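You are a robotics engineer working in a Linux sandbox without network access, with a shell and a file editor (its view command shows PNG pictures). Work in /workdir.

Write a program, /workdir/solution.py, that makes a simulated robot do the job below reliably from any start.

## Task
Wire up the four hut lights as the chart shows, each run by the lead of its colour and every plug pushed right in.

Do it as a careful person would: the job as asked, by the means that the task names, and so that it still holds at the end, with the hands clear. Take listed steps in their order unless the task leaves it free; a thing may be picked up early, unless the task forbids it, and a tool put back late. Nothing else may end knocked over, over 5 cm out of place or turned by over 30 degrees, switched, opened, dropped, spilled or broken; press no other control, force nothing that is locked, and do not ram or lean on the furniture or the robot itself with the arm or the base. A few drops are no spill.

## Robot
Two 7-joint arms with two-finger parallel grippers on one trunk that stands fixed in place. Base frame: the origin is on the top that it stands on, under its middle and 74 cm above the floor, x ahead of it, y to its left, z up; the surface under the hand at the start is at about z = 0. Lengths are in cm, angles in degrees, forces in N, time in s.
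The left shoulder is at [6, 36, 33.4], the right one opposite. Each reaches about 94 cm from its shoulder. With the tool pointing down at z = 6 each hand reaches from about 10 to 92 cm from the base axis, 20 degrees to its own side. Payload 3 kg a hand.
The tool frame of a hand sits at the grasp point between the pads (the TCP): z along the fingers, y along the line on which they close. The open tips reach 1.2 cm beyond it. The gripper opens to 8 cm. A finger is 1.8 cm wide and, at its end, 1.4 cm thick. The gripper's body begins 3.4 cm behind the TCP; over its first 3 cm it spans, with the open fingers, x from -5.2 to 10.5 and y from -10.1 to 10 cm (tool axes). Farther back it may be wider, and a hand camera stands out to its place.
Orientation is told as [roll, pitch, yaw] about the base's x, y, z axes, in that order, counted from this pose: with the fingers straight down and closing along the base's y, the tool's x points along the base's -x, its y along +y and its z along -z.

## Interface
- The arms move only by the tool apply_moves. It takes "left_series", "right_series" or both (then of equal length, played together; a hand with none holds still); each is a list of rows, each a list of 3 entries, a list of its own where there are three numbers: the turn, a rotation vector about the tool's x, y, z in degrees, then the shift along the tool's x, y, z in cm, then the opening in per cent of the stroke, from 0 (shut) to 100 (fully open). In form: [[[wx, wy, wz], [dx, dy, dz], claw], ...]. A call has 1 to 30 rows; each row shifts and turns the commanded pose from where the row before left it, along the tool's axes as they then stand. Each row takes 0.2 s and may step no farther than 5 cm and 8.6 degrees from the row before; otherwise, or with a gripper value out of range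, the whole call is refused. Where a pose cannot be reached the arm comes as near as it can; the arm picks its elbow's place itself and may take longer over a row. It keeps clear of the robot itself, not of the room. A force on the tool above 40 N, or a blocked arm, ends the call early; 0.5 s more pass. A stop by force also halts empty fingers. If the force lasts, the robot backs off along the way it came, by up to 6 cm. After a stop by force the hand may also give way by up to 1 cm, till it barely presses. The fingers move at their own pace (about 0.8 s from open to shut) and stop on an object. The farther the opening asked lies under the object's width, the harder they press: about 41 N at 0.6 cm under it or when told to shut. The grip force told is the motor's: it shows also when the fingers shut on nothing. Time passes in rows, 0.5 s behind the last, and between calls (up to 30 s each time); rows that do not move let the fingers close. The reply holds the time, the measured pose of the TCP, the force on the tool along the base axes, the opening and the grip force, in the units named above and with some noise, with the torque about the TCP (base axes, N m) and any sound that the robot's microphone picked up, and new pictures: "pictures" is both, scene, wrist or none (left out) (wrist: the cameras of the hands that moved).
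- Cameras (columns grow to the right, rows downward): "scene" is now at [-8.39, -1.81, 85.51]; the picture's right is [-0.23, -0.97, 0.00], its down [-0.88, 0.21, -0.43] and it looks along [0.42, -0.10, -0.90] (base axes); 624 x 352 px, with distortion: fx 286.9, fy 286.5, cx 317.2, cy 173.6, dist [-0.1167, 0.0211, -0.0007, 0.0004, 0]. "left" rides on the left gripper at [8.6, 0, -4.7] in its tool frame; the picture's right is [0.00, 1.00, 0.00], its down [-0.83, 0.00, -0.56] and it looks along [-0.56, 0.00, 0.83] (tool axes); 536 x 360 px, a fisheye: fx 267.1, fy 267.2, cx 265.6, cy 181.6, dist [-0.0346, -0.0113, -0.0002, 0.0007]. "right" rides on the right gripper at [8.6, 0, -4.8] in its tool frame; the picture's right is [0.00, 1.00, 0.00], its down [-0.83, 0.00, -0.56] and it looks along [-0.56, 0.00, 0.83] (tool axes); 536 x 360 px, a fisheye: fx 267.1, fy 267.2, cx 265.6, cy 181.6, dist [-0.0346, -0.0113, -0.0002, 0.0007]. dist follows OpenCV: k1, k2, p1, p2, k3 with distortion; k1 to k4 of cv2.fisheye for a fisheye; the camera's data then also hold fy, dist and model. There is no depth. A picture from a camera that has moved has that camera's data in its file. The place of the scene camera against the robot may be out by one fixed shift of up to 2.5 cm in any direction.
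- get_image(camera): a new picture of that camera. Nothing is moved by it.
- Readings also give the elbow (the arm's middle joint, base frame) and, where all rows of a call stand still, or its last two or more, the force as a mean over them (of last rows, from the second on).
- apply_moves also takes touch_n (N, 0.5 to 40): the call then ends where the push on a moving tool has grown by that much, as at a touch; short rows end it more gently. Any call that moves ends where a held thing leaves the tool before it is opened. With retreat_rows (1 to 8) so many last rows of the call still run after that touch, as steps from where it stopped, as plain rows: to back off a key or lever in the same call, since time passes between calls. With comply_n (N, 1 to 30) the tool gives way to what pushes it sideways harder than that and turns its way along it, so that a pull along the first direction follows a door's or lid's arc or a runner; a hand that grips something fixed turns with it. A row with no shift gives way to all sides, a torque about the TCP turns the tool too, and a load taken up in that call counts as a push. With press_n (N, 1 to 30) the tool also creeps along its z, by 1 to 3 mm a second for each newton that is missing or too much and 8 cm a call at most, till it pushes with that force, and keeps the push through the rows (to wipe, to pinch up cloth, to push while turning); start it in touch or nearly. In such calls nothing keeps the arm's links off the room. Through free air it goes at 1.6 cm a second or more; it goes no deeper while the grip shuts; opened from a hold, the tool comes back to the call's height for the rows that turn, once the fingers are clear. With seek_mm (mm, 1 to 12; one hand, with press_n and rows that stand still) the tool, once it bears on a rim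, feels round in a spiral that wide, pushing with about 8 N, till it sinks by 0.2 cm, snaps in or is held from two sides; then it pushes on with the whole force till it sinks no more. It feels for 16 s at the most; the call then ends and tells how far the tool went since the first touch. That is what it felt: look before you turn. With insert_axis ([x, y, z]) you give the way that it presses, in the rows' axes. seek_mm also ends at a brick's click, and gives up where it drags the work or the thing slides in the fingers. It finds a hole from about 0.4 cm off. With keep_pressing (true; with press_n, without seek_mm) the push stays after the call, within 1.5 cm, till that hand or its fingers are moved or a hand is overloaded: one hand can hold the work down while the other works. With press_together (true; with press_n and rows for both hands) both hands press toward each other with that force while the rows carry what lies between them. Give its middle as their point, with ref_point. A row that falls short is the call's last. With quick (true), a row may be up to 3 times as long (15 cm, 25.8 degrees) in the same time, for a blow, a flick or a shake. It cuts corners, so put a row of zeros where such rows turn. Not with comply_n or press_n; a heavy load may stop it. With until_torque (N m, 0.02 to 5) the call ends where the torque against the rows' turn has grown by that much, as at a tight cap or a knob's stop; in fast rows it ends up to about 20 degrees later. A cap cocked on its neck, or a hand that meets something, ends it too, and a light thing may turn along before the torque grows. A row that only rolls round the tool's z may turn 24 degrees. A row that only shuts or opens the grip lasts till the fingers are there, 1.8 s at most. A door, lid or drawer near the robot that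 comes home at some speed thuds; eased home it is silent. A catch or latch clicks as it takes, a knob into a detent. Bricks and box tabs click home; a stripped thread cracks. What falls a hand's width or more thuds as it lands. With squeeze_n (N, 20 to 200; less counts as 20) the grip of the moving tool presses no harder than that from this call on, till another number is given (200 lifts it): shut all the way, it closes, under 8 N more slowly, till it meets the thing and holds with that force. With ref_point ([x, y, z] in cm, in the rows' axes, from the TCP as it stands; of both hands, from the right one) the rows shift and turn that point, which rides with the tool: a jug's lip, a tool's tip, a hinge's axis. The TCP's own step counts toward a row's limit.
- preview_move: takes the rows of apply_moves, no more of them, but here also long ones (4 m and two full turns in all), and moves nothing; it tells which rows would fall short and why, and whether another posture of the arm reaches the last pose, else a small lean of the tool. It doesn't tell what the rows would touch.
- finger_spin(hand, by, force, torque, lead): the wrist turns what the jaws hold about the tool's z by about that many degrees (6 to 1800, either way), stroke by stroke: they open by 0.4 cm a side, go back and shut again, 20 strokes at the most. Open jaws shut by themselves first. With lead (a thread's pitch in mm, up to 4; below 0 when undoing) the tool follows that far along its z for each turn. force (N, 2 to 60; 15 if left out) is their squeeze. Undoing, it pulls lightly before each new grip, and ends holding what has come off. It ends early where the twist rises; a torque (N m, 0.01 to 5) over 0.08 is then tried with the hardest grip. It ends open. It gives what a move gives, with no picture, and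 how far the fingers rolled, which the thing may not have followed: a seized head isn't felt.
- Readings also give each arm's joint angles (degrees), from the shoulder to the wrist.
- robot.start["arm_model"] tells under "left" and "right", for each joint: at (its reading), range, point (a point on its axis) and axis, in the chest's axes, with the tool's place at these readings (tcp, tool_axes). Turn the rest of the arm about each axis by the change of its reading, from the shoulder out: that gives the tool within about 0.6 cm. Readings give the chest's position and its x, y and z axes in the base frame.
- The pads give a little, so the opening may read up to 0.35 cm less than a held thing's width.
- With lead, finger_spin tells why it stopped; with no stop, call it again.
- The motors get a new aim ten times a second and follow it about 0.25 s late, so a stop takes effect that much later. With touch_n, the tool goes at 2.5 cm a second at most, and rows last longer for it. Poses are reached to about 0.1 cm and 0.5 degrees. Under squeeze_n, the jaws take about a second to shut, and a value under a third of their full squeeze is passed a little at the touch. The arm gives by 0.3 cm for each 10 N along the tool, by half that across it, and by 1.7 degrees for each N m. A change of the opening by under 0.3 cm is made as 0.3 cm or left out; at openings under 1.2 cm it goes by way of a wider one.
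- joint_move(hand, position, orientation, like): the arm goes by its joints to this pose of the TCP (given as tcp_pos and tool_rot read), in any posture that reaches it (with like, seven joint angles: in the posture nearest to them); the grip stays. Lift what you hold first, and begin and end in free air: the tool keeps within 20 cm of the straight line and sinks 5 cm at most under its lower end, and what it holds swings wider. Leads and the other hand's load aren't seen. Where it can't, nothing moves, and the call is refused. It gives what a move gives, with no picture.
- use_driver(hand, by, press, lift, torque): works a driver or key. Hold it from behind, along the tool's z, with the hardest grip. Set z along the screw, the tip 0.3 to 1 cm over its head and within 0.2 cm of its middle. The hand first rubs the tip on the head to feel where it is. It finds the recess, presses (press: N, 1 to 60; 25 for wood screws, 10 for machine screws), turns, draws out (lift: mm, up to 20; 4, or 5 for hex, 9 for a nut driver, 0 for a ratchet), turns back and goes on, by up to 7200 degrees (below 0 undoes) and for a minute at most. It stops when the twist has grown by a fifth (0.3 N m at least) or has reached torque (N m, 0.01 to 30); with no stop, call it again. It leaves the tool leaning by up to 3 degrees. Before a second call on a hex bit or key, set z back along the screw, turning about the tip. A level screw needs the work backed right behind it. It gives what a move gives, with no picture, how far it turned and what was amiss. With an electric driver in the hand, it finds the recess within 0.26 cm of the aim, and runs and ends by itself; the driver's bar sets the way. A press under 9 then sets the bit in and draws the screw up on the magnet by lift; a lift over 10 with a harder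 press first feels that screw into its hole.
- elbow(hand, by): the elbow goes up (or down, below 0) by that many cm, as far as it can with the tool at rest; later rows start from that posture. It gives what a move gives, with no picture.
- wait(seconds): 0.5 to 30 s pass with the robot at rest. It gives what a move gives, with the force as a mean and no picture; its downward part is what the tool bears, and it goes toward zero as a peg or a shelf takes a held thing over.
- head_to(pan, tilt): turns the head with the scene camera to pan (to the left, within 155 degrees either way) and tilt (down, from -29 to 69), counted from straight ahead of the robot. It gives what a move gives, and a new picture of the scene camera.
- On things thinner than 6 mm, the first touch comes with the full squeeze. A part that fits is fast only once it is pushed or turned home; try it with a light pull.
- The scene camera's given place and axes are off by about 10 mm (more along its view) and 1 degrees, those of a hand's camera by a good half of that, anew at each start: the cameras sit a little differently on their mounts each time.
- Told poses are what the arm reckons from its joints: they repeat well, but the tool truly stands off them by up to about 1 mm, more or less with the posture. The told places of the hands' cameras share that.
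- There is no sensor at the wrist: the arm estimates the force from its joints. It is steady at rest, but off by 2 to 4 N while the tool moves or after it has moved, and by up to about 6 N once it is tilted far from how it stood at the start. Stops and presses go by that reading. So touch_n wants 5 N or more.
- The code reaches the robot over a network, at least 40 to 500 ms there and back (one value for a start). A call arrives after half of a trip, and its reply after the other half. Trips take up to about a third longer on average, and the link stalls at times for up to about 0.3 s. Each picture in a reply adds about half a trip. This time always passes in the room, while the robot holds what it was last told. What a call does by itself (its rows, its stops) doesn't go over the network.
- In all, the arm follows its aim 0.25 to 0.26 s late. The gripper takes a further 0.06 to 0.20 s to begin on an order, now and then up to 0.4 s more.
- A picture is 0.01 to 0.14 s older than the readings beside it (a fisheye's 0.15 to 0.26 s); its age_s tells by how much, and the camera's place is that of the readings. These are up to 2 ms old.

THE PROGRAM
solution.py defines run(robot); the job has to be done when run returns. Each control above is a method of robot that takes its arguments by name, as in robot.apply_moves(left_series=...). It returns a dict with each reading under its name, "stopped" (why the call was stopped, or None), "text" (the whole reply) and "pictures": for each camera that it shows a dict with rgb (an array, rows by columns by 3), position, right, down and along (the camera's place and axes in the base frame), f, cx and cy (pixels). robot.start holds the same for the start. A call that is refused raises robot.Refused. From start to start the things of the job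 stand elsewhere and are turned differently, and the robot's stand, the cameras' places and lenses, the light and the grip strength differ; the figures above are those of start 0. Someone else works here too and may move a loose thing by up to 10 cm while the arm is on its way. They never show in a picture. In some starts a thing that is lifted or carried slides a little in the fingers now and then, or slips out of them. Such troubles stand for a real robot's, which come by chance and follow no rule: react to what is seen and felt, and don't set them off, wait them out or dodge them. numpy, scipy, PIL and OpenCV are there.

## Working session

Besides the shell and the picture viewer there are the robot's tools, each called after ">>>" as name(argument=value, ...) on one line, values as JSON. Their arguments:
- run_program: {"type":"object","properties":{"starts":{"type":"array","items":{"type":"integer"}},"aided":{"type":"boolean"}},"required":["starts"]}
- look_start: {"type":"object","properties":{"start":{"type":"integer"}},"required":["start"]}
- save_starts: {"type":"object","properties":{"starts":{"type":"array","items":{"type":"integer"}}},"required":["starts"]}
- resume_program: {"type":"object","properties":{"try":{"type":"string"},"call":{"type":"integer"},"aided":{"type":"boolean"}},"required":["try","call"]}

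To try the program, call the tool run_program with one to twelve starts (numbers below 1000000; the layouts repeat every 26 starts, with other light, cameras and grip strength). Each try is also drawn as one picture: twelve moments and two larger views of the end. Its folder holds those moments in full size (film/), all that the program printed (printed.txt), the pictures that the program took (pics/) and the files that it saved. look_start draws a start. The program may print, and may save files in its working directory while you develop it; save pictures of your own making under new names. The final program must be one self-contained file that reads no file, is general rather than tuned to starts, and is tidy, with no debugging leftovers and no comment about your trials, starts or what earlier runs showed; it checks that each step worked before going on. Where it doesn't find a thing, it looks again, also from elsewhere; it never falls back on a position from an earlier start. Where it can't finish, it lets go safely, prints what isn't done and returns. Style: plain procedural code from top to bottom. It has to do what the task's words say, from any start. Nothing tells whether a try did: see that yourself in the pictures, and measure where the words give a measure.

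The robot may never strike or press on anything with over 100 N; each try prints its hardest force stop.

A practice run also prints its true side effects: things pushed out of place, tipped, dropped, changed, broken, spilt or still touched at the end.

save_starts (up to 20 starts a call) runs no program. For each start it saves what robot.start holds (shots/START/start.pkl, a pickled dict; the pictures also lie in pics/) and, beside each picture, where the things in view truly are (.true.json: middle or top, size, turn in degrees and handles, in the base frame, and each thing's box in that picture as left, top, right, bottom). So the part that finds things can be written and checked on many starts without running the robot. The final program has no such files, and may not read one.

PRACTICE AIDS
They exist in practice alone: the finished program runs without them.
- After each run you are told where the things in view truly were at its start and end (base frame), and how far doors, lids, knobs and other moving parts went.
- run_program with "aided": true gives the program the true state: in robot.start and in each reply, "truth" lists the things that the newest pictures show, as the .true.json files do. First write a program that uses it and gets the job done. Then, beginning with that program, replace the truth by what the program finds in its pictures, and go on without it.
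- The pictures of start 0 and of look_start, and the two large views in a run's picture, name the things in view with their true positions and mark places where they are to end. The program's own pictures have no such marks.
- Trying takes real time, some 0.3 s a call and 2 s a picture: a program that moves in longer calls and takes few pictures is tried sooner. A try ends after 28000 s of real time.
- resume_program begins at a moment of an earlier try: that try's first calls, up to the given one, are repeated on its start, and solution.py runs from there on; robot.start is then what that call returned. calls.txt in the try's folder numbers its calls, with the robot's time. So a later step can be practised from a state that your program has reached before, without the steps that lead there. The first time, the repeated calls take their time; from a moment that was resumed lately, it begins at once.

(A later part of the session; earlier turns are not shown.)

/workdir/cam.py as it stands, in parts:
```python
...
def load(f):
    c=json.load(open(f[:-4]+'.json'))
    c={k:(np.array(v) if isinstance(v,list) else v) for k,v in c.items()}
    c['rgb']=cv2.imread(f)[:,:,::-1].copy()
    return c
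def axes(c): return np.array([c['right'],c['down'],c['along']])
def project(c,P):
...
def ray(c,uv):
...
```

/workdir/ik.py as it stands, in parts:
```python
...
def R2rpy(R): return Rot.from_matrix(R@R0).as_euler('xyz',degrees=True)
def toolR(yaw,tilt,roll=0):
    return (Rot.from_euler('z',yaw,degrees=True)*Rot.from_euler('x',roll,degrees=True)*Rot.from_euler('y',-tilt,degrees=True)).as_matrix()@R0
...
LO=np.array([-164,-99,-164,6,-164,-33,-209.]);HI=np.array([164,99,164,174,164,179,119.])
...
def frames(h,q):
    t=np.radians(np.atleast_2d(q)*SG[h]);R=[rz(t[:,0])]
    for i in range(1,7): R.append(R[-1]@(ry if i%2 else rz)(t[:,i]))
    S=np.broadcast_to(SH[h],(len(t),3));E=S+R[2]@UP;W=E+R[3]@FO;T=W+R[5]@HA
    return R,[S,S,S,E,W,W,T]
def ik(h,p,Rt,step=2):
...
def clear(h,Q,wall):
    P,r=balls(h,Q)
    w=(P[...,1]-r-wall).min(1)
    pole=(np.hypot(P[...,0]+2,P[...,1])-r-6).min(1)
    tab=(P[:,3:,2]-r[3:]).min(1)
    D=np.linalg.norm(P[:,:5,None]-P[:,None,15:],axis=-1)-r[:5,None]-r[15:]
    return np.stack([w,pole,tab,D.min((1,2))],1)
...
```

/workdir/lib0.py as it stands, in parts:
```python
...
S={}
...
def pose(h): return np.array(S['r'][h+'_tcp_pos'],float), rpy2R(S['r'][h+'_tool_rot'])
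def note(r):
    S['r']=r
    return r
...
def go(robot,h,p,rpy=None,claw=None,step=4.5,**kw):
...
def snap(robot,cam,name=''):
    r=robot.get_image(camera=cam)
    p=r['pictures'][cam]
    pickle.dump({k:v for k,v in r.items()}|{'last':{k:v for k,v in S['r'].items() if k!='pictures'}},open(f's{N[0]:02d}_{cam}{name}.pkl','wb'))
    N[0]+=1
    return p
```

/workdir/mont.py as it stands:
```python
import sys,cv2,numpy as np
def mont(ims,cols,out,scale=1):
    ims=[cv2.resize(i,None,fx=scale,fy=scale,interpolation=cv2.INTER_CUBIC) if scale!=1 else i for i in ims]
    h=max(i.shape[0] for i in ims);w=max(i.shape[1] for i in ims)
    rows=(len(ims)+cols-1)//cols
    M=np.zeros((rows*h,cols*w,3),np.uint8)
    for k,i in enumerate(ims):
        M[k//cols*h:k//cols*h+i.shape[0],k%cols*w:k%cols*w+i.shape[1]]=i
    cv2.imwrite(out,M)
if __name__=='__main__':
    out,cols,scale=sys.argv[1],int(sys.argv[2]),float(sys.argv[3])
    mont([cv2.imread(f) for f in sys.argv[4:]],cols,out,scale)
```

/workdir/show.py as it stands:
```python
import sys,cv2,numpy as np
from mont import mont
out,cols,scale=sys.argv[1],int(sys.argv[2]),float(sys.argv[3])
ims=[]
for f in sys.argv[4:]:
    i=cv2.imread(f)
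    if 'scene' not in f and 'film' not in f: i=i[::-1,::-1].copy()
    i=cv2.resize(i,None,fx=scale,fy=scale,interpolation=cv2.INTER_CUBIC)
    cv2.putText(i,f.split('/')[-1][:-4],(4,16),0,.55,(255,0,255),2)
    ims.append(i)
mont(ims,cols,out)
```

```bash
cd /workdir; cat > ex.py <<'E'
def jm(robot,h,q,show=True):
    R,O=frames(h,np.array(q,float))
    try:
        r=note(robot.joint_move(hand=h,position=[float(v) for v in O[6][0]],orientation=[float(v) for v in R2rpy(R[6][0])],like=[float(v) for v in q]))
    except robot.Refused as e:
        print('REFUSED',h,np.round(q,1),e); return None
    print(h,'jm',np.round(O[6][0],2),np.round(q,1),'->',r[h+'_tcp_pos'],r[h+'_tool_rot'],r[h+'_joint angles'],r['stopped'],'t',r['t'],extra(r))
    return r
def extra(r): return [l for l in r['text'].split('\n') if l.split(':')[0] not in r or l.startswith('left hand') or l.startswith('right hand')]
def near(h,p,R,wall=-58,w=.02):
    q0=np.array(S['r'][h+'_joint angles'])
    Q=ik(h,np.array(p,float),R,1);c=clear(h,Q,wall);m=np.minimum(Q-LO,HI-Q).min(1)
    sc=np.minimum(np.minimum(c.min(1),m/2),6)-w*abs(Q-q0).sum(1)
    return Q[sc.argmax()]
def run(robot):
    np.set_printoptions(precision=2,suppress=True,linewidth=200)
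    note(robot.start)
    go(robot,'left',[45,10,36],[0,0,0])
    for p,R in (([35,10,30],toolR(-90,0)),([30,10,25],toolR(-150,30)),([25,15,15],toolR(-140,40)),([5,22,25],toolR(-90,0)),([30,15,25],toolR(-140,60))):
        if jm(robot,'left',near('left',p,R)): snap(robot,'left')
    jm(robot,'left',near('left',[35,25,30],toolR(-45,0)))
    for p,R in (([40,-25,30],toolR(90,0)),([35,-5,20],toolR(90,30)),([26.1,8.2,8],toolR(90,30))):
        if jm(robot,'right',near('right',p,R)): snap(robot,'right')
    r=go(robot,'right',[26.1,8.2,3],[0,-30,90],claw=40); snap(robot,'right')
    r=go(robot,'right',[26.1,8.2,0.5],[0,-30,90],touch_n=6); snap(robot,'right')
    print(r['text'])
    p,R=pose('right')
    go(robot,'right',p+[0,0,.15],[0,-30,90]); snap(robot,'right')
    r=note(robot.apply_moves(right_series=[[[0,0,0],[0,0,0],0]])); S['rightclaw']=0; print(r['text']); snap(robot,'right')
    go(robot,'right',[26.1,8.2,6],[0,-30,90]); snap(robot,'right')
    go(robot,'right',[28,10,6],[0,-30,45]); 
    go(robot,'right',[32,11.4,5],[0,-30,0]); snap(robot,'right'); snap(robot,'scene')
    r=go(robot,'right',[35,11.4,3.2],[0,-30,0]); snap(robot,'right')
E
(cat lib0.py; sed '/^if __name__/,$d' ik.py; cat ex.py) > solution.py
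```

```text
(no output)
```

>>> run_program(starts=[0], aided=true)

```text
start 0: the program crashed; ended at 11 s after 7 calls; force stops 0; side effects: none; picture: runs/006_start0/film.png
truly, at the start (base frame, cm): black lead middle [26.6, -17.6, 0.3]; black plug middle [26.1, 8.9, 0.7], turned 180.0 degrees; black plug middle [26.4, -44.0, 0.7], turned -1.0 degrees; yellow lead middle [35.3, -24.1, 0.3]; yellow plug middle [33.1, 2.4, 0.7], turned 3.0 degrees; yellow plug middle [37.6, -50.7, 0.7], turned -173.0 degrees; blue lead middle [31.3, -12.9, 0.3]; blue plug middle [36.8, 12.6, 0.7], turned 157.0 degrees; blue plug middle [29.9, -39.5, 0.7], turned -21.0 degrees; red lead middle [28.5, 0.0, 0.3]; red plug middle [32.7, 26.2, 0.7], turned -26.0 degrees; red plug middle [24.4, -26.2, 0.7], turned 178.0 degrees; green lead middle [21.1, -14.3, 0.3]; green plug middle [19.6, 12.3, 0.7], turned -2.0 degrees; green plug middle [22.6, -40.8, 0.7], turned -171.0 degrees; wiring chart middle [60.2, -7.2, 13.3], turned -85.0 degrees
truly, at the end (base frame, cm): black lead middle [26.6, -17.6, 0.3]; black plug middle [26.1, 8.9, 0.7], turned 180.0 degrees; black plug middle [26.4, -44.0, 0.7], turned -1.0 degrees; yellow lead middle [35.3, -24.1, 0.3]; yellow plug middle [33.1, 2.4, 0.7], turned 3.0 degrees; yellow plug middle [37.6, -50.7, 0.7], turned -173.0 degrees; blue lead middle [31.3, -12.9, 0.3]; blue plug middle [36.8, 12.6, 0.7], turned 157.0 degrees; blue plug middle [29.9, -39.5, 0.7], turned -21.0 degrees; red lead middle [28.5, 0.0, 0.3]; red plug middle [24.4, -26.2, 0.7], turned 178.0 degrees; green lead middle [21.1, -14.3, 0.3]; green plug middle [19.6, 12.3, 0.7], turned -2.0 degrees; green plug middle [22.6, -40.8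, 0.7], turned -171.0 degrees; wiring chart middle [60.2, -7.2, 13.3], turned -85.0 degrees
left go [45 10 36] [0, 0, 0] -> [45.08, 9.86, 36.08] [0.0, 0.0, 0.0] F [-0.3, 1.0, 0.1] gap 8.0 J [28.8, -14.6, 4.6, 130.3, 1.3, 64.3, 32.7] None t 2.4
left jm [35. 10. 30.] [ 37.3 -25.7   4.5 149.8   2.3  55.8 -50. ] -> [34.99, 9.97, 29.95] [0.3, 0.0, -90.1] [38.0, -25.8, 3.9, 150.0, 1.8, 55.5, -49.6] None t 5.9 []
left jm [30. 10. 25.] [  36.6  -19.7   -1.4  152.6   29.8   64.  -132. ] -> [30.0, 10.02, 25.03] [0.0, -29.9, -150.0] [37.7, -19.8, -2.5, 152.6, 29.3, 63.9, -131.7] None t 8.9 []
left jm [25. 15. 15.] [  31.1  -14.1   -1.2  166.9   47.6   54.3 -148. ] -> [24.97, 15.06, 14.96] [0.1, -39.9, -140.2] [31.2, -14.2, -1.3, 167.0, 47.5, 54.2, -148.1] None t 10.3 []
Traceback (most recent call last):
  File "solution.py", line 113, in run
    if jm(robot,'left',near('left',p,R)): snap(robot,'left')
                       ~~~~^^^^^^^^^^^^
  File "solution.py", line 107, in near
    return Q[sc.argmax()]
             ~~~~~~~~~^^
ValueError: attempt to get argmax of an empty sequence
```

```bash
cd /workdir; sed -i 's/,(\[5,22,25\],toolR(-90,0))//; s/(\[30,15,25\],toolR(-140,60))/([28,18,25],toolR(-140,60)),([22,24,30],toolR(-115,50))/' ex.py; (cat lib0.py; sed '/^if __name__/,$d' ik.py; cat ex.py) > solution.py
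```

```text
(no output)
```

>>> run_program(starts=[0])

```text
start 0: the program ran to its end; ended at 36 s after 33 calls; force stops 0; side effects: black lead a is still touched; picture: runs/007_start0/film.png
truly, at the start (base frame, cm): black lead middle [26.6, -17.6, 0.3]; black plug middle [26.1, 8.9, 0.7], turned 180.0 degrees; black plug middle [26.4, -44.0, 0.7], turned -1.0 degrees; yellow lead middle [35.3, -24.1, 0.3]; yellow plug middle [33.1, 2.4, 0.7], turned 3.0 degrees; yellow plug middle [37.6, -50.7, 0.7], turned -173.0 degrees; blue lead middle [31.3, -12.9, 0.3]; blue plug middle [36.8, 12.6, 0.7], turned 157.0 degrees; blue plug middle [29.9, -39.5, 0.7], turned -21.0 degrees; red lead middle [28.5, 0.0, 0.3]; red plug middle [32.7, 26.2, 0.7], turned -26.0 degrees; red plug middle [24.4, -26.2, 0.7], turned 178.0 degrees; green lead middle [21.1, -14.3, 0.3]; green plug middle [19.6, 12.3, 0.7], turned -2.0 degrees; green plug middle [22.6, -40.8, 0.7], turned -171.0 degrees; wiring chart middle [60.2, -7.2, 13.3], turned -85.0 degrees
truly, at the end (base frame, cm): black lead middle [26.5, -9.9, 0.9]; black plug middle [33.0, 11.4, 3.7], turned 88.0 degrees; black plug middle [26.4, -36.3, 0.7], turned -1.0 degrees; yellow lead middle [35.3, -24.1, 0.3]; yellow plug middle [33.1, 2.4, 0.7], turned 3.0 degrees; yellow plug middle [37.6, -50.7, 0.7], turned -173.0 degrees; blue lead middle [31.3, -12.9, 0.3]; blue plug middle [36.8, 12.6, 0.7], turned 157.0 degrees; blue plug middle [29.9, -39.5, 0.7], turned -21.0 degrees; red lead middle [28.1, 0.1, 0.3]; red plug middle [32.7, 26.1, 0.7], turned -16.0 degrees; red plug middle [24.5, -26.2, 0.7], turned 175.0 degrees; green lead middle [21.1, -14.3, 0.3]; green plug middle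 [19.6, 12.3, 0.7], turned -2.0 degrees; green plug middle [22.6, -40.8, 0.7], turned -171.0 degrees; wiring chart middle [60.2, -7.2, 13.3], turned -85.0 degrees
.08]
left_finger_gap: 8.0
left_gripper_force: 0.1
left_joint angles: [22.6, -42.7, -1.8, 161.9, -1.6, 60.7, -22.9]
left_elbow: [-8.1, 42.2, 62.21]
right_tcp_pos: [26.12, 8.21, 1.74]
right_tool_rot: [0.0, -30.0, 89.9]
right_contact_force: [0.4, -0.1, 4.9]
right_moment: [0.35, -0.14, -0.05]
right_finger_gap: 3.18
right_gripper_force: 0.1
right_joint angles: [70.4, 29.3, -1.4, 131.3, 129.5, 14.0, -148.2]
right_elbow: [13.8, -14.68, 56.89]
right joints allow a turn about the tool's z of: [320.0, -90.0]
chest position: [0.01, -0.01, 33.4]
chest axes: [[1.0, 0.0, 0.0], [0.0, 1.0, 0.0], [0.0, 0.0, 1.0]]
head pan, tilt: [-13.3, 64.7]
stopped in row 1 (right hand): the force on the tool changed by as much as was asked; the commanded pose now lies on the row's line, as far along as the tool got
right go [26.12  8.21  1.89] [0, -30, 90] -> [26.13, 8.2, 1.84] [0.2, -30.0, 89.8] F [0.0, -0.1, 1.1] gap 3.18 J [70.1, 29.2, -1.2, 131.4, 129.0, 14.0, -147.7] None t 27.4
t: 28.6
left_tcp_pos: [35.01, 25.04, 29.96]
left_tool_rot: [0.2, -0.1, -44.9]
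left_contact_force: [0.0, 0.8, 0.4]
left_mean force: [-0.05, 0.83, 0.3]
left_moment: [-0.14, -0.13, -0.08]
left_finger_gap: 8.0
left_gripper_force: 0.1
left_joint angles: [22.6, -42.7, -1.8, 161.9, -1.6, 60.7, -22.9]
left_elbow: [-8.1, 42.2, 62.21]
right_tcp_pos: [26.13, 8.21, 1.85]
right_tool_rot: [0.2, -30.0, 89.8]
right_contact_force: [-0.1, -0.1, 1.4]
right_mean force: [-0.04, -0.16, 1.25]
right_moment: [0.24, -0.16, -0.04]
right_finger_gap: 1.22
right_gripper_force: 41.9
right_joint angles: [70.1, 29.2, -1.2, 131.4, 129.0, 14.0, -147.7]
right_elbow: [13.82, -14.79, 57.01]
right joints allow a turn about the tool's z of: [320.0, -90.0]
chest position: [0.01, -0.01, 33.4]
chest axes: [[1.0, 0.0, 0.0], [0.0, 1.0, 0.0], [0.0, 0.0, 1.0]]
head pan, tilt: [-13.3, 64.7]
right go [26.1  8.2  6. ] [0, -30, 90] -> [26.09, 8.17, 6.1] [0.2, -30.0, 89.8] F [0.1, 1.5, -0.2] gap 1.22 J [67.7, 22.3, 2.4, 134.9, 120.8, 10.6, -139.0] None t 29.6
right go [28 10  6] [0, -30, 45] -> [27.98, 10.05, 5.98] [-0.3, -30.1, 45.6] F [-0.9, 1.4, 1.0] gap 1.22 J [101.7, 34.5, -29.4, 121.0, 163.1, -3.0, -128.3] None t 31.6
right go [32.  11.4  5. ] [0, -30, 0] -> [31.98, 11.42, 4.92] [-0.1, -30.0, -0.1] F [0.7, -0.2, -0.3] gap 1.22 J [90.2, 49.3, -16.6, 97.8, 147.5, -33.0, -72.7] None t 34.5
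right go [35.  11.4  3.2] [0, -30, 0] -> [32.28, 11.4, 4.83] [0.0, -30.1, 0.0] F [0.6, 0.3, -0.2] gap 1.22 J [89.9, 49.4, -16.6, 97.7, 147.2, -32.7, -72.8] None t 35.9
```

```bash
cd /workdir; grep -E "^(left|right) (go|jm)|REF" runs/007_start0/printed.txt | cut -c1-260|head -14; P=runs/007_start0/pics;  python3 show.py v/a.png 4 0.88 $(ls $P/*.png | grep -v 000_ | grep -v scene| head -16)
```

```text
left go [45 10 36] [0, 0, 0] -> [45.08, 9.86, 36.08] [0.0, 0.0, 0.0] F [-0.3, 1.0, 0.1] gap 8.0 J [28.8, -14.6, 4.6, 130.3, 1.3, 64.3, 32.7] None t 2.4
left jm [35. 10. 30.] [ 37.3 -25.7   4.5 149.8   2.3  55.8 -50. ] -> [34.99, 9.97, 29.95] [0.3, 0.0, -90.1] [38.0, -25.8, 3.9, 150.0, 1.8, 55.5, -49.6] None t 5.9 []
left jm [30. 10. 25.] [  36.6  -19.7   -1.4  152.6   29.8   64.  -132. ] -> [30.01, 10.0, 24.96] [0.0, -30.1, -149.9] [37.6, -19.7, -2.6, 152.6, 29.6, 63.8, -131.8] None t 8.9 []
left jm [25. 15. 15.] [  31.1  -14.1   -1.2  166.9   47.6   54.3 -148. ] -> [25.06, 15.01, 14.94] [0.3, -40.1, -140.0] [31.2, -14.0, -1.5, 167.0, 47.9, 54.1, -148.3] None t 10.3 []
left jm [28. 18. 25.] [  23.9  -16.1  -13.3  155.9   39.9   86.1 -148. ] -> [28.0, 18.07, 24.96] [0.3, -59.9, -140.0] [23.5, -16.2, -13.1, 156.0, 40.1, 85.9, -148.1] None t 12.1 []
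REFUSED left [ -39.7  -65.9   28.4  171.5   52.   117.1 -148. ] it found no way there; nothing moved
left jm [35. 25. 30.] [ 22.7 -42.6  -1.9 161.8  -1.5  60.8 -23. ] -> [35.01, 25.04, 29.97] [0.2, -0.1, -44.9] [22.6, -42.7, -1.8, 161.9, -1.6, 60.6, -22.8] None t 16.2 []
right jm [ 40. -25.  30.] [ 18.1 -32.1  -0.1 154.9  -0.1  57.2 -72. ] -> [40.02, -24.98, 30.03] [0.1, 0.3, 90.2] [18.0, -32.0, 0.1, 154.7, -0.2, 57.4, -72.0] None t 18.4 []
right jm [35. -5. 20.] [  44.1  -11.6    3.1  157.8   63.4   23.  -100. ] -> [34.96, -4.98, 19.99] [-0.1, -30.1, 90.2] [43.7, -11.6, 3.5, 157.8, 63.8, 23.0, -100.5] None t 21.0 []
right jm [26.1  8.2  8. ] [  66.2   19.2    4.5  136.5  115.9    9.3 -134. ] -> [26.12, 8.23, 8.02] [-0.2, -30.0, 90.2] [66.1, 19.2, 4.6, 136.5, 116.1, 9.1, -134.3] None t 23.4 []
right go [26.1  8.2  3. ] [0, -30, 90] -> [26.03, 8.16, 2.98] [0.1, -30.1, 89.9] F [-1.0, 1.0, -0.3] gap 3.18 J [69.4, 27.3, -0.2, 132.4, 127.6, 13.1, -146.3] None t 24.6
right go [26.1  8.2  0.5] [0, -30, 90] -> [26.12, 8.21, 1.74] [0.0, -30.0, 89.9] F [0.4, -0.1, 4.9] gap 3.18 J [70.4, 29.3, -1.4, 131.3, 129.5, 14.0, -148.2] stopped in row 1 (right hand): the force on the tool changed by as much as was asked; the commanded po
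right go [26.12  8.21  1.89] [0, -30, 90] -> [26.13, 8.2, 1.84] [0.2, -30.0, 89.8] F [0.0, -0.1, 1.1] gap 3.18 J [70.1, 29.2, -1.2, 131.4, 129.0, 14.0, -147.7] None t 27.4
right go [26.1  8.2  6. ] [0, -30, 90] -> [26.09, 8.17, 6.1] [0.2, -30.0, 89.8] F [0.1, 1.5, -0.2] gap 1.22 J [67.7, 22.3, 2.4, 134.9, 120.8, 10.6, -139.0] None t 29.6
```

View /workdir/v/a.png

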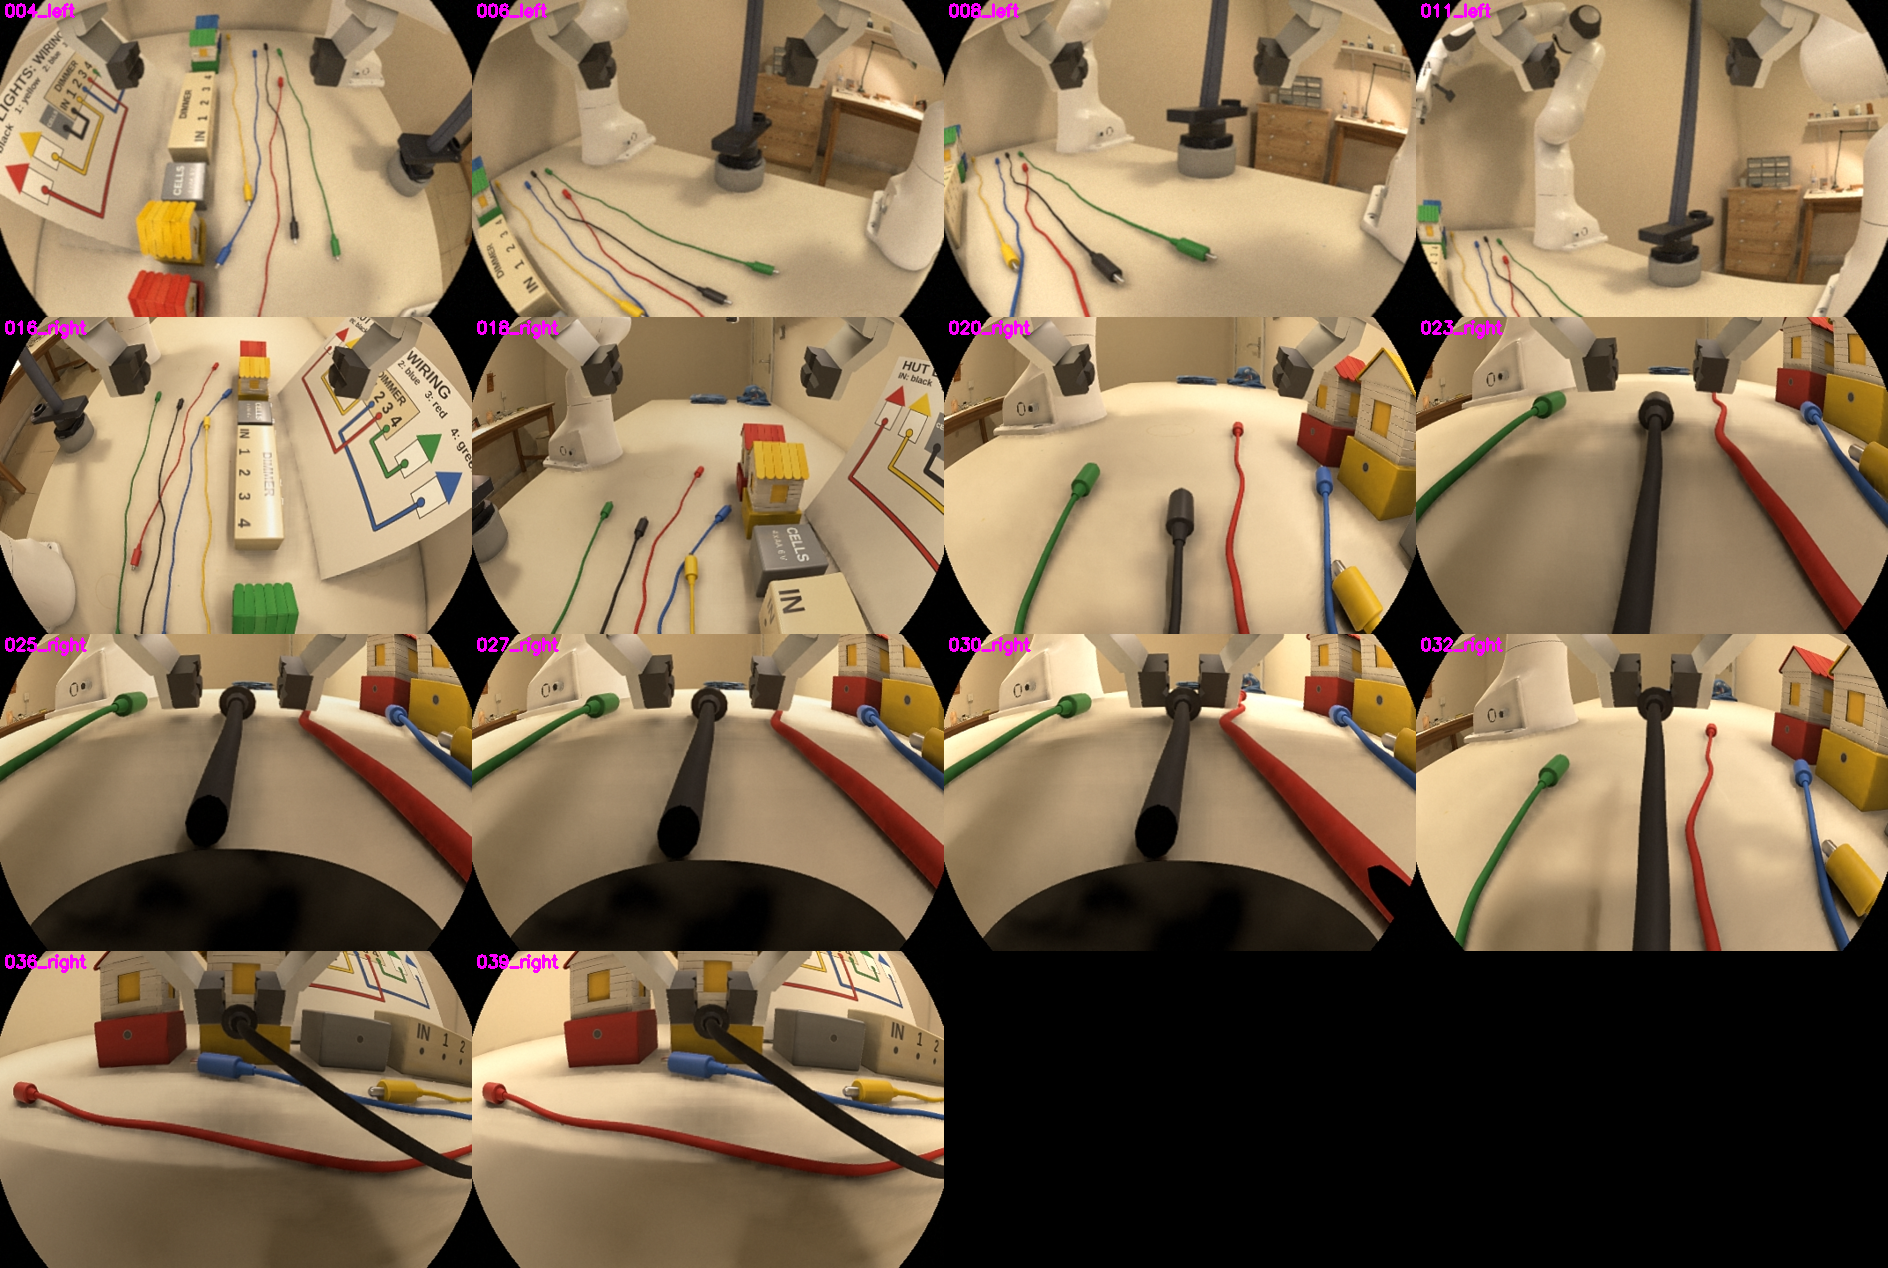

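```bash
cd /workdir; cat > ba.py <<'E'
from cam import *
from ik import rpy2R
import glob,sys
from scipy.optimize import least_squares
from scipy.spatial.transform import Rotation as Rot
np.set_printoptions(precision=3,suppress=True,linewidth=200)
def moved(c,e):
    A=axes(c);B=Rot.from_rotvec(e[3:6],degrees=True).as_matrix()@A
    d=dict(c);d['position']=c['position']+e[:3]@A;d['right'],d['down'],d['along']=B
    if len(e)>6: d['f']=c['f']+e[6];d['fy']=c['fy']+e[6];d['cx']=c['cx']+e[7];d['cy']=c['cy']+e[8]
    return d
def feats(c):
    g=cv2.cvtColor(c['rgb'],cv2.COLOR_RGB2GRAY)
    g=cv2.resize(g,None,fx=2,fy=2,interpolation=cv2.INTER_CUBIC)
    k,d=cv2.SIFT_create(contrastThreshold=.02,enable_precise_upscale=True).detectAndCompute(g,None)
    return (np.array([p.pt for p in k])+.5)/2-.5,d
def epi(a,b,ua,ub):
    ra,rb=ray(a,ua),ray(b,ub);t=b['position']-a['position']
    n=np.cross(ra,t);m=np.cross(rb,t)
    return (n*rb).sum(-1)/np.sqrt((n*n).sum(-1)+(m*m).sum(-1))*267
def calib(C,intr=False):
    F=[feats(c) for c in C];M=[]
    for i in range(len(C)):
        for j in range(i):
            m=[(a.queryIdx,a.trainIdx) for a,b in cv2.BFMatcher().knnMatch(F[i][1],F[j][1],k=2) if a.distance<.7*b.distance]
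            if len(m)<5: continue
            m=np.array(m);ua,ub=F[i][0][m[:,0]],F[j][0][m[:,1]]
            ok=(abs(epi(C[i],C[j],ua,ub))<5)&(np.linalg.norm(ua-ub,axis=1)>3)
            M.append((i,j,ua[ok],ub[ok]))
    def res(e):
        D=[moved(c,e) for c in C]
        return np.concatenate([epi(D[i],D[j],a,b) for i,j,a,b in M]+[e[:6]*.3])
    s=least_squares(res,np.zeros(9 if intr else 6),loss='cauchy',f_scale=.4)
    r=res(s.x);print(len(r),'med',np.median(abs(r)),'e',s.x,'sd',np.sqrt(np.diag(np.linalg.inv(s.jac.T@s.jac)))*.4)
    return s.x
if __name__=='__main__':
    C=[load(f) for f in sorted(glob.glob('runs/005_start0/pics/*left.png'))[1:12]+sorted(glob.glob('runs/003_start0/pics/*left.png'))+sorted(glob.glob('runs/007_start0/pics/*left.png'))[1:]]
    e=calib(C);calib(C,True);calib(C[:10])
    np.save('e0_left.npy',e)
    C=[load(f) for f in sorted(glob.glob('runs/007_start0/pics/*right.png'))[:4]+sorted(glob.glob('runs/007_start0/pics/*right.png'))[8:10]+sorted(glob.glob('runs/003_start0/pics/*right.png'))[1:3]+sorted(glob.glob('runs/004_start0/pics/*right.png'))[1:2]]
    e=calib(C);np.save('e0_right.npy',e)
E
python3 ba.py
```

```text
2871 med 0.43899971968678714 e [-0.67   0.133 -0.191  0.169 -0.291 -0.246] sd [0.016 0.021 0.014 0.026 0.026 0.013]
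2871 med 0.43769807701393326 e [-0.669  0.101 -0.204 -0.061 -0.68  -0.245  0.058  1.702 -1.008] sd [0.017 0.023 0.026 0.057 0.1   0.014 0.168 0.418 0.271]
773 med 0.3550579451907934 e [-0.568  0.095 -0.185  0.028 -0.202 -0.164] sd [0.03  0.039 0.029 0.061 0.066 0.04 ]
596 med 0.41821019659452235 e [ 0.041  0.026  0.776  0.301 -0.22   0.744] sd [0.027 0.056 0.058 0.035 0.044 0.04 ]
```

```bash
cd /workdir; cat > t1.py <<'E'
from ba import *
from mont import mont
e=np.load('e0_left.npy')
fs=sorted(glob.glob('runs/005_start0/pics/*left.png'))[1:11]+sorted(glob.glob('runs/003_start0/pics/*left.png'))[2:]
C=[moved(load(f),e) for f in fs]
def blob(c,P):
    k=30;u=np.arange(-1.2,1.2,1/k);U,V=np.meshgrid(u,u)
    W=np.stack([P[0]+0*U,P[1]-U,P[2]-V],-1);m=project(c,W).astype(np.float32)
    return cv2.remap(c['rgb'][:,:,::-1],m[...,0],m[...,1],cv2.INTER_CUBIC)
S=[[39.68,20.51,2.2],[39.67,11.41,2.24],[39.54,2.4,2.35],[39.47,-5.11,2.4],[39.48,-9.09,2.41],[39.42,-13.07,2.45]]
ims=[]
for P in S:
    P=np.array(P)+[-.1,-.65,0]
    for c in C: ims.append(blob(c,P))
mont(ims,len(C),'v/a.png',1.5)
E
python3 t1.py
```

```text
(no output)
```

View /workdir/v/a.png

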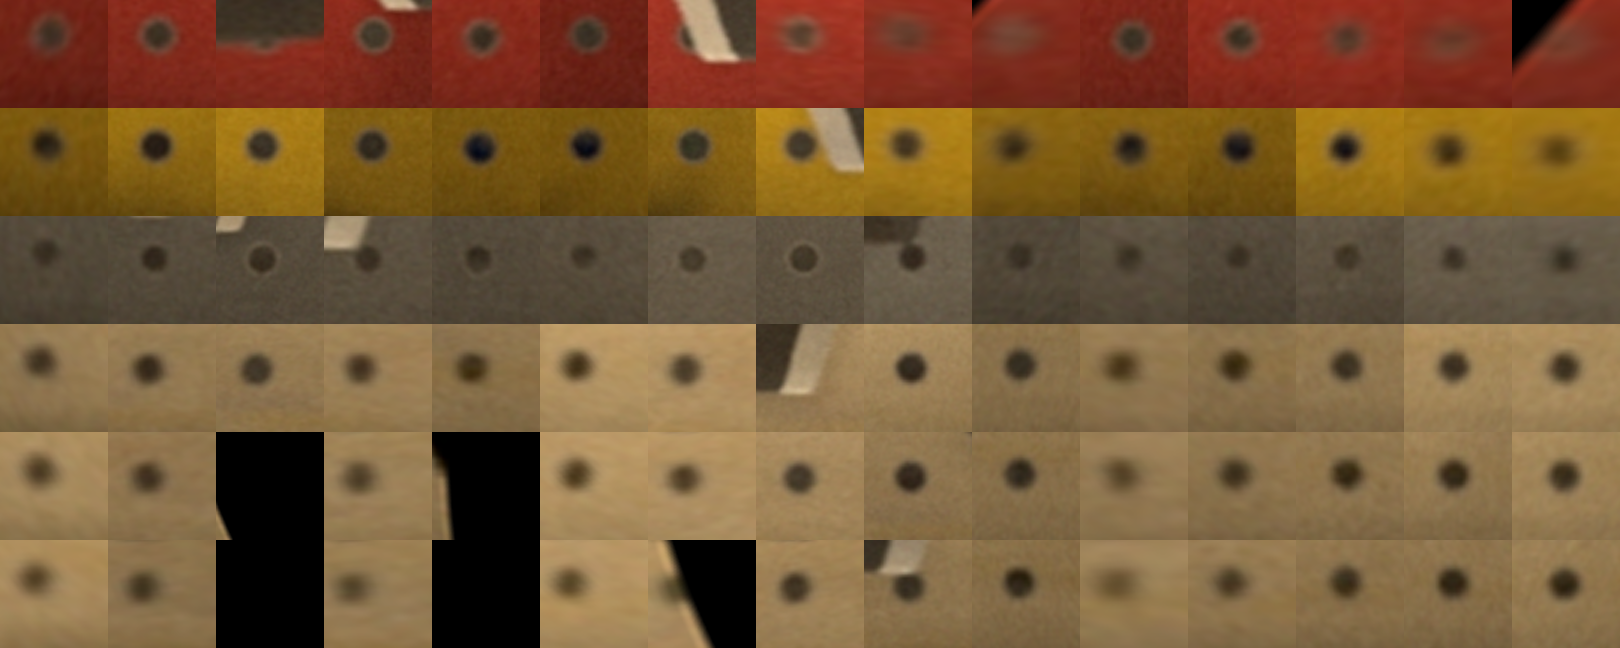

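```bash
cd /workdir; cat > t1.py <<'E'
from ba import *
from mont import mont
e=np.load('e0_left.npy')
fs=sorted(glob.glob('runs/005_start0/pics/*left.png'))[1:11]+sorted(glob.glob('runs/003_start0/pics/*left.png'))[2:]
C=[moved(load(f),e) for f in fs]
def blob(c,P):
    k=30;u=np.arange(-1.2,1.2,1/k);U,V=np.meshgrid(u,u)
    W=np.stack([P[0]+0*U,P[1]-U,P[2]-V],-1);m=project(c,W).astype(np.float32)
    im=cv2.remap(c['rgb'],m[...,0],m[...,1],cv2.INTER_CUBIC).astype(float).max(2)
    r=np.hypot(U,V);bg=np.median(im[(r>.7)&(r<1)])
    if im[(r>.7)&(r<1)].std()>.08*bg: return None
    w=np.clip(bg*.88-im,0,None)*(r<.7)
    if w.sum()==0: return None
    return (m*w[...,None]).sum((0,1))/w.sum()
S=[[39.68,20.51,2.2],[39.67,11.41,2.24],[39.54,2.4,2.35],[39.47,-5.11,2.4],[39.48,-9.09,2.41],[39.42,-13.07,2.45],[39.37,-17.06,2.49],[39.34,-21,2.5]]
for P in S:
    P=np.array(P)+[-.1,-.65,.25]
    for it in range(2):
        O=[(c,blob(c,P)) for c in C if abs(c['position'][1]-P[1])<14];O=[o for o in O if o[1] is not None]
        P,r=tri(O)
    print(P,r)
P='runs/007_start0/pics/'
C=[moved(load(P+n+'_left.png'),e) for n in ('004','006','008','011')]
def rect(c,k=14):
    U,V=np.meshgrid(np.arange(-15,18,1/k),np.arange(35,-3,-1/k))
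    m=project(c,np.stack([U,0*U,V],-1)).astype(np.float32)
    im=cv2.remap(c['rgb'][:,:,::-1],m[...,0],m[...,1],cv2.INTER_CUBIC).copy()
    for a in range(-15,18,5): cv2.line(im,((a+15)*k,0),((a+15)*k,999),(255,255,0),1); cv2.putText(im,str(a),((a+15)*k,12),0,.4,(0,0,255),1)
    for a in range(0,35,5): cv2.line(im,(0,(35-a)*k),(999,(35-a)*k),(255,255,0),1); cv2.putText(im,str(a),(0,(35-a)*k),0,.4,(0,0,255),1)
    return im
mont([rect(c) for c in C],4,'v/a.png')
E
python3 t1.py
```

```text
[39.536 19.928  2.614] [0.5, 0.3, 0.4, 0.9, 0.7, 0.4]
[39.536 10.91   2.598] [0.5, 0.3, 0.2, 0.6, 0.7, 0.9, 0.6, 0.6, 0.8, 0.6]
[39.54   1.891  2.609] [0.6, 0.1, 0.6, 0.4, 0.5, 0.7, 0.8, 0.7, 0.5]
[39.538 -5.608  2.588] [0.7, 0.3, 0.6, 1.2, 0.1, 0.3]
[39.513 -9.627  2.599] [0.5, 0.5, 0.6, 1.1, 0.1, 0.2]
[ 39.397 -13.623   2.664] [0.8, 0.4, 0.2, 0.6]
[ 39.552 -17.63    2.591] [0.2, 0.3, 0.2]
[ 39.501 -21.61    2.615] [0.4, 0.3, 0.2]
```

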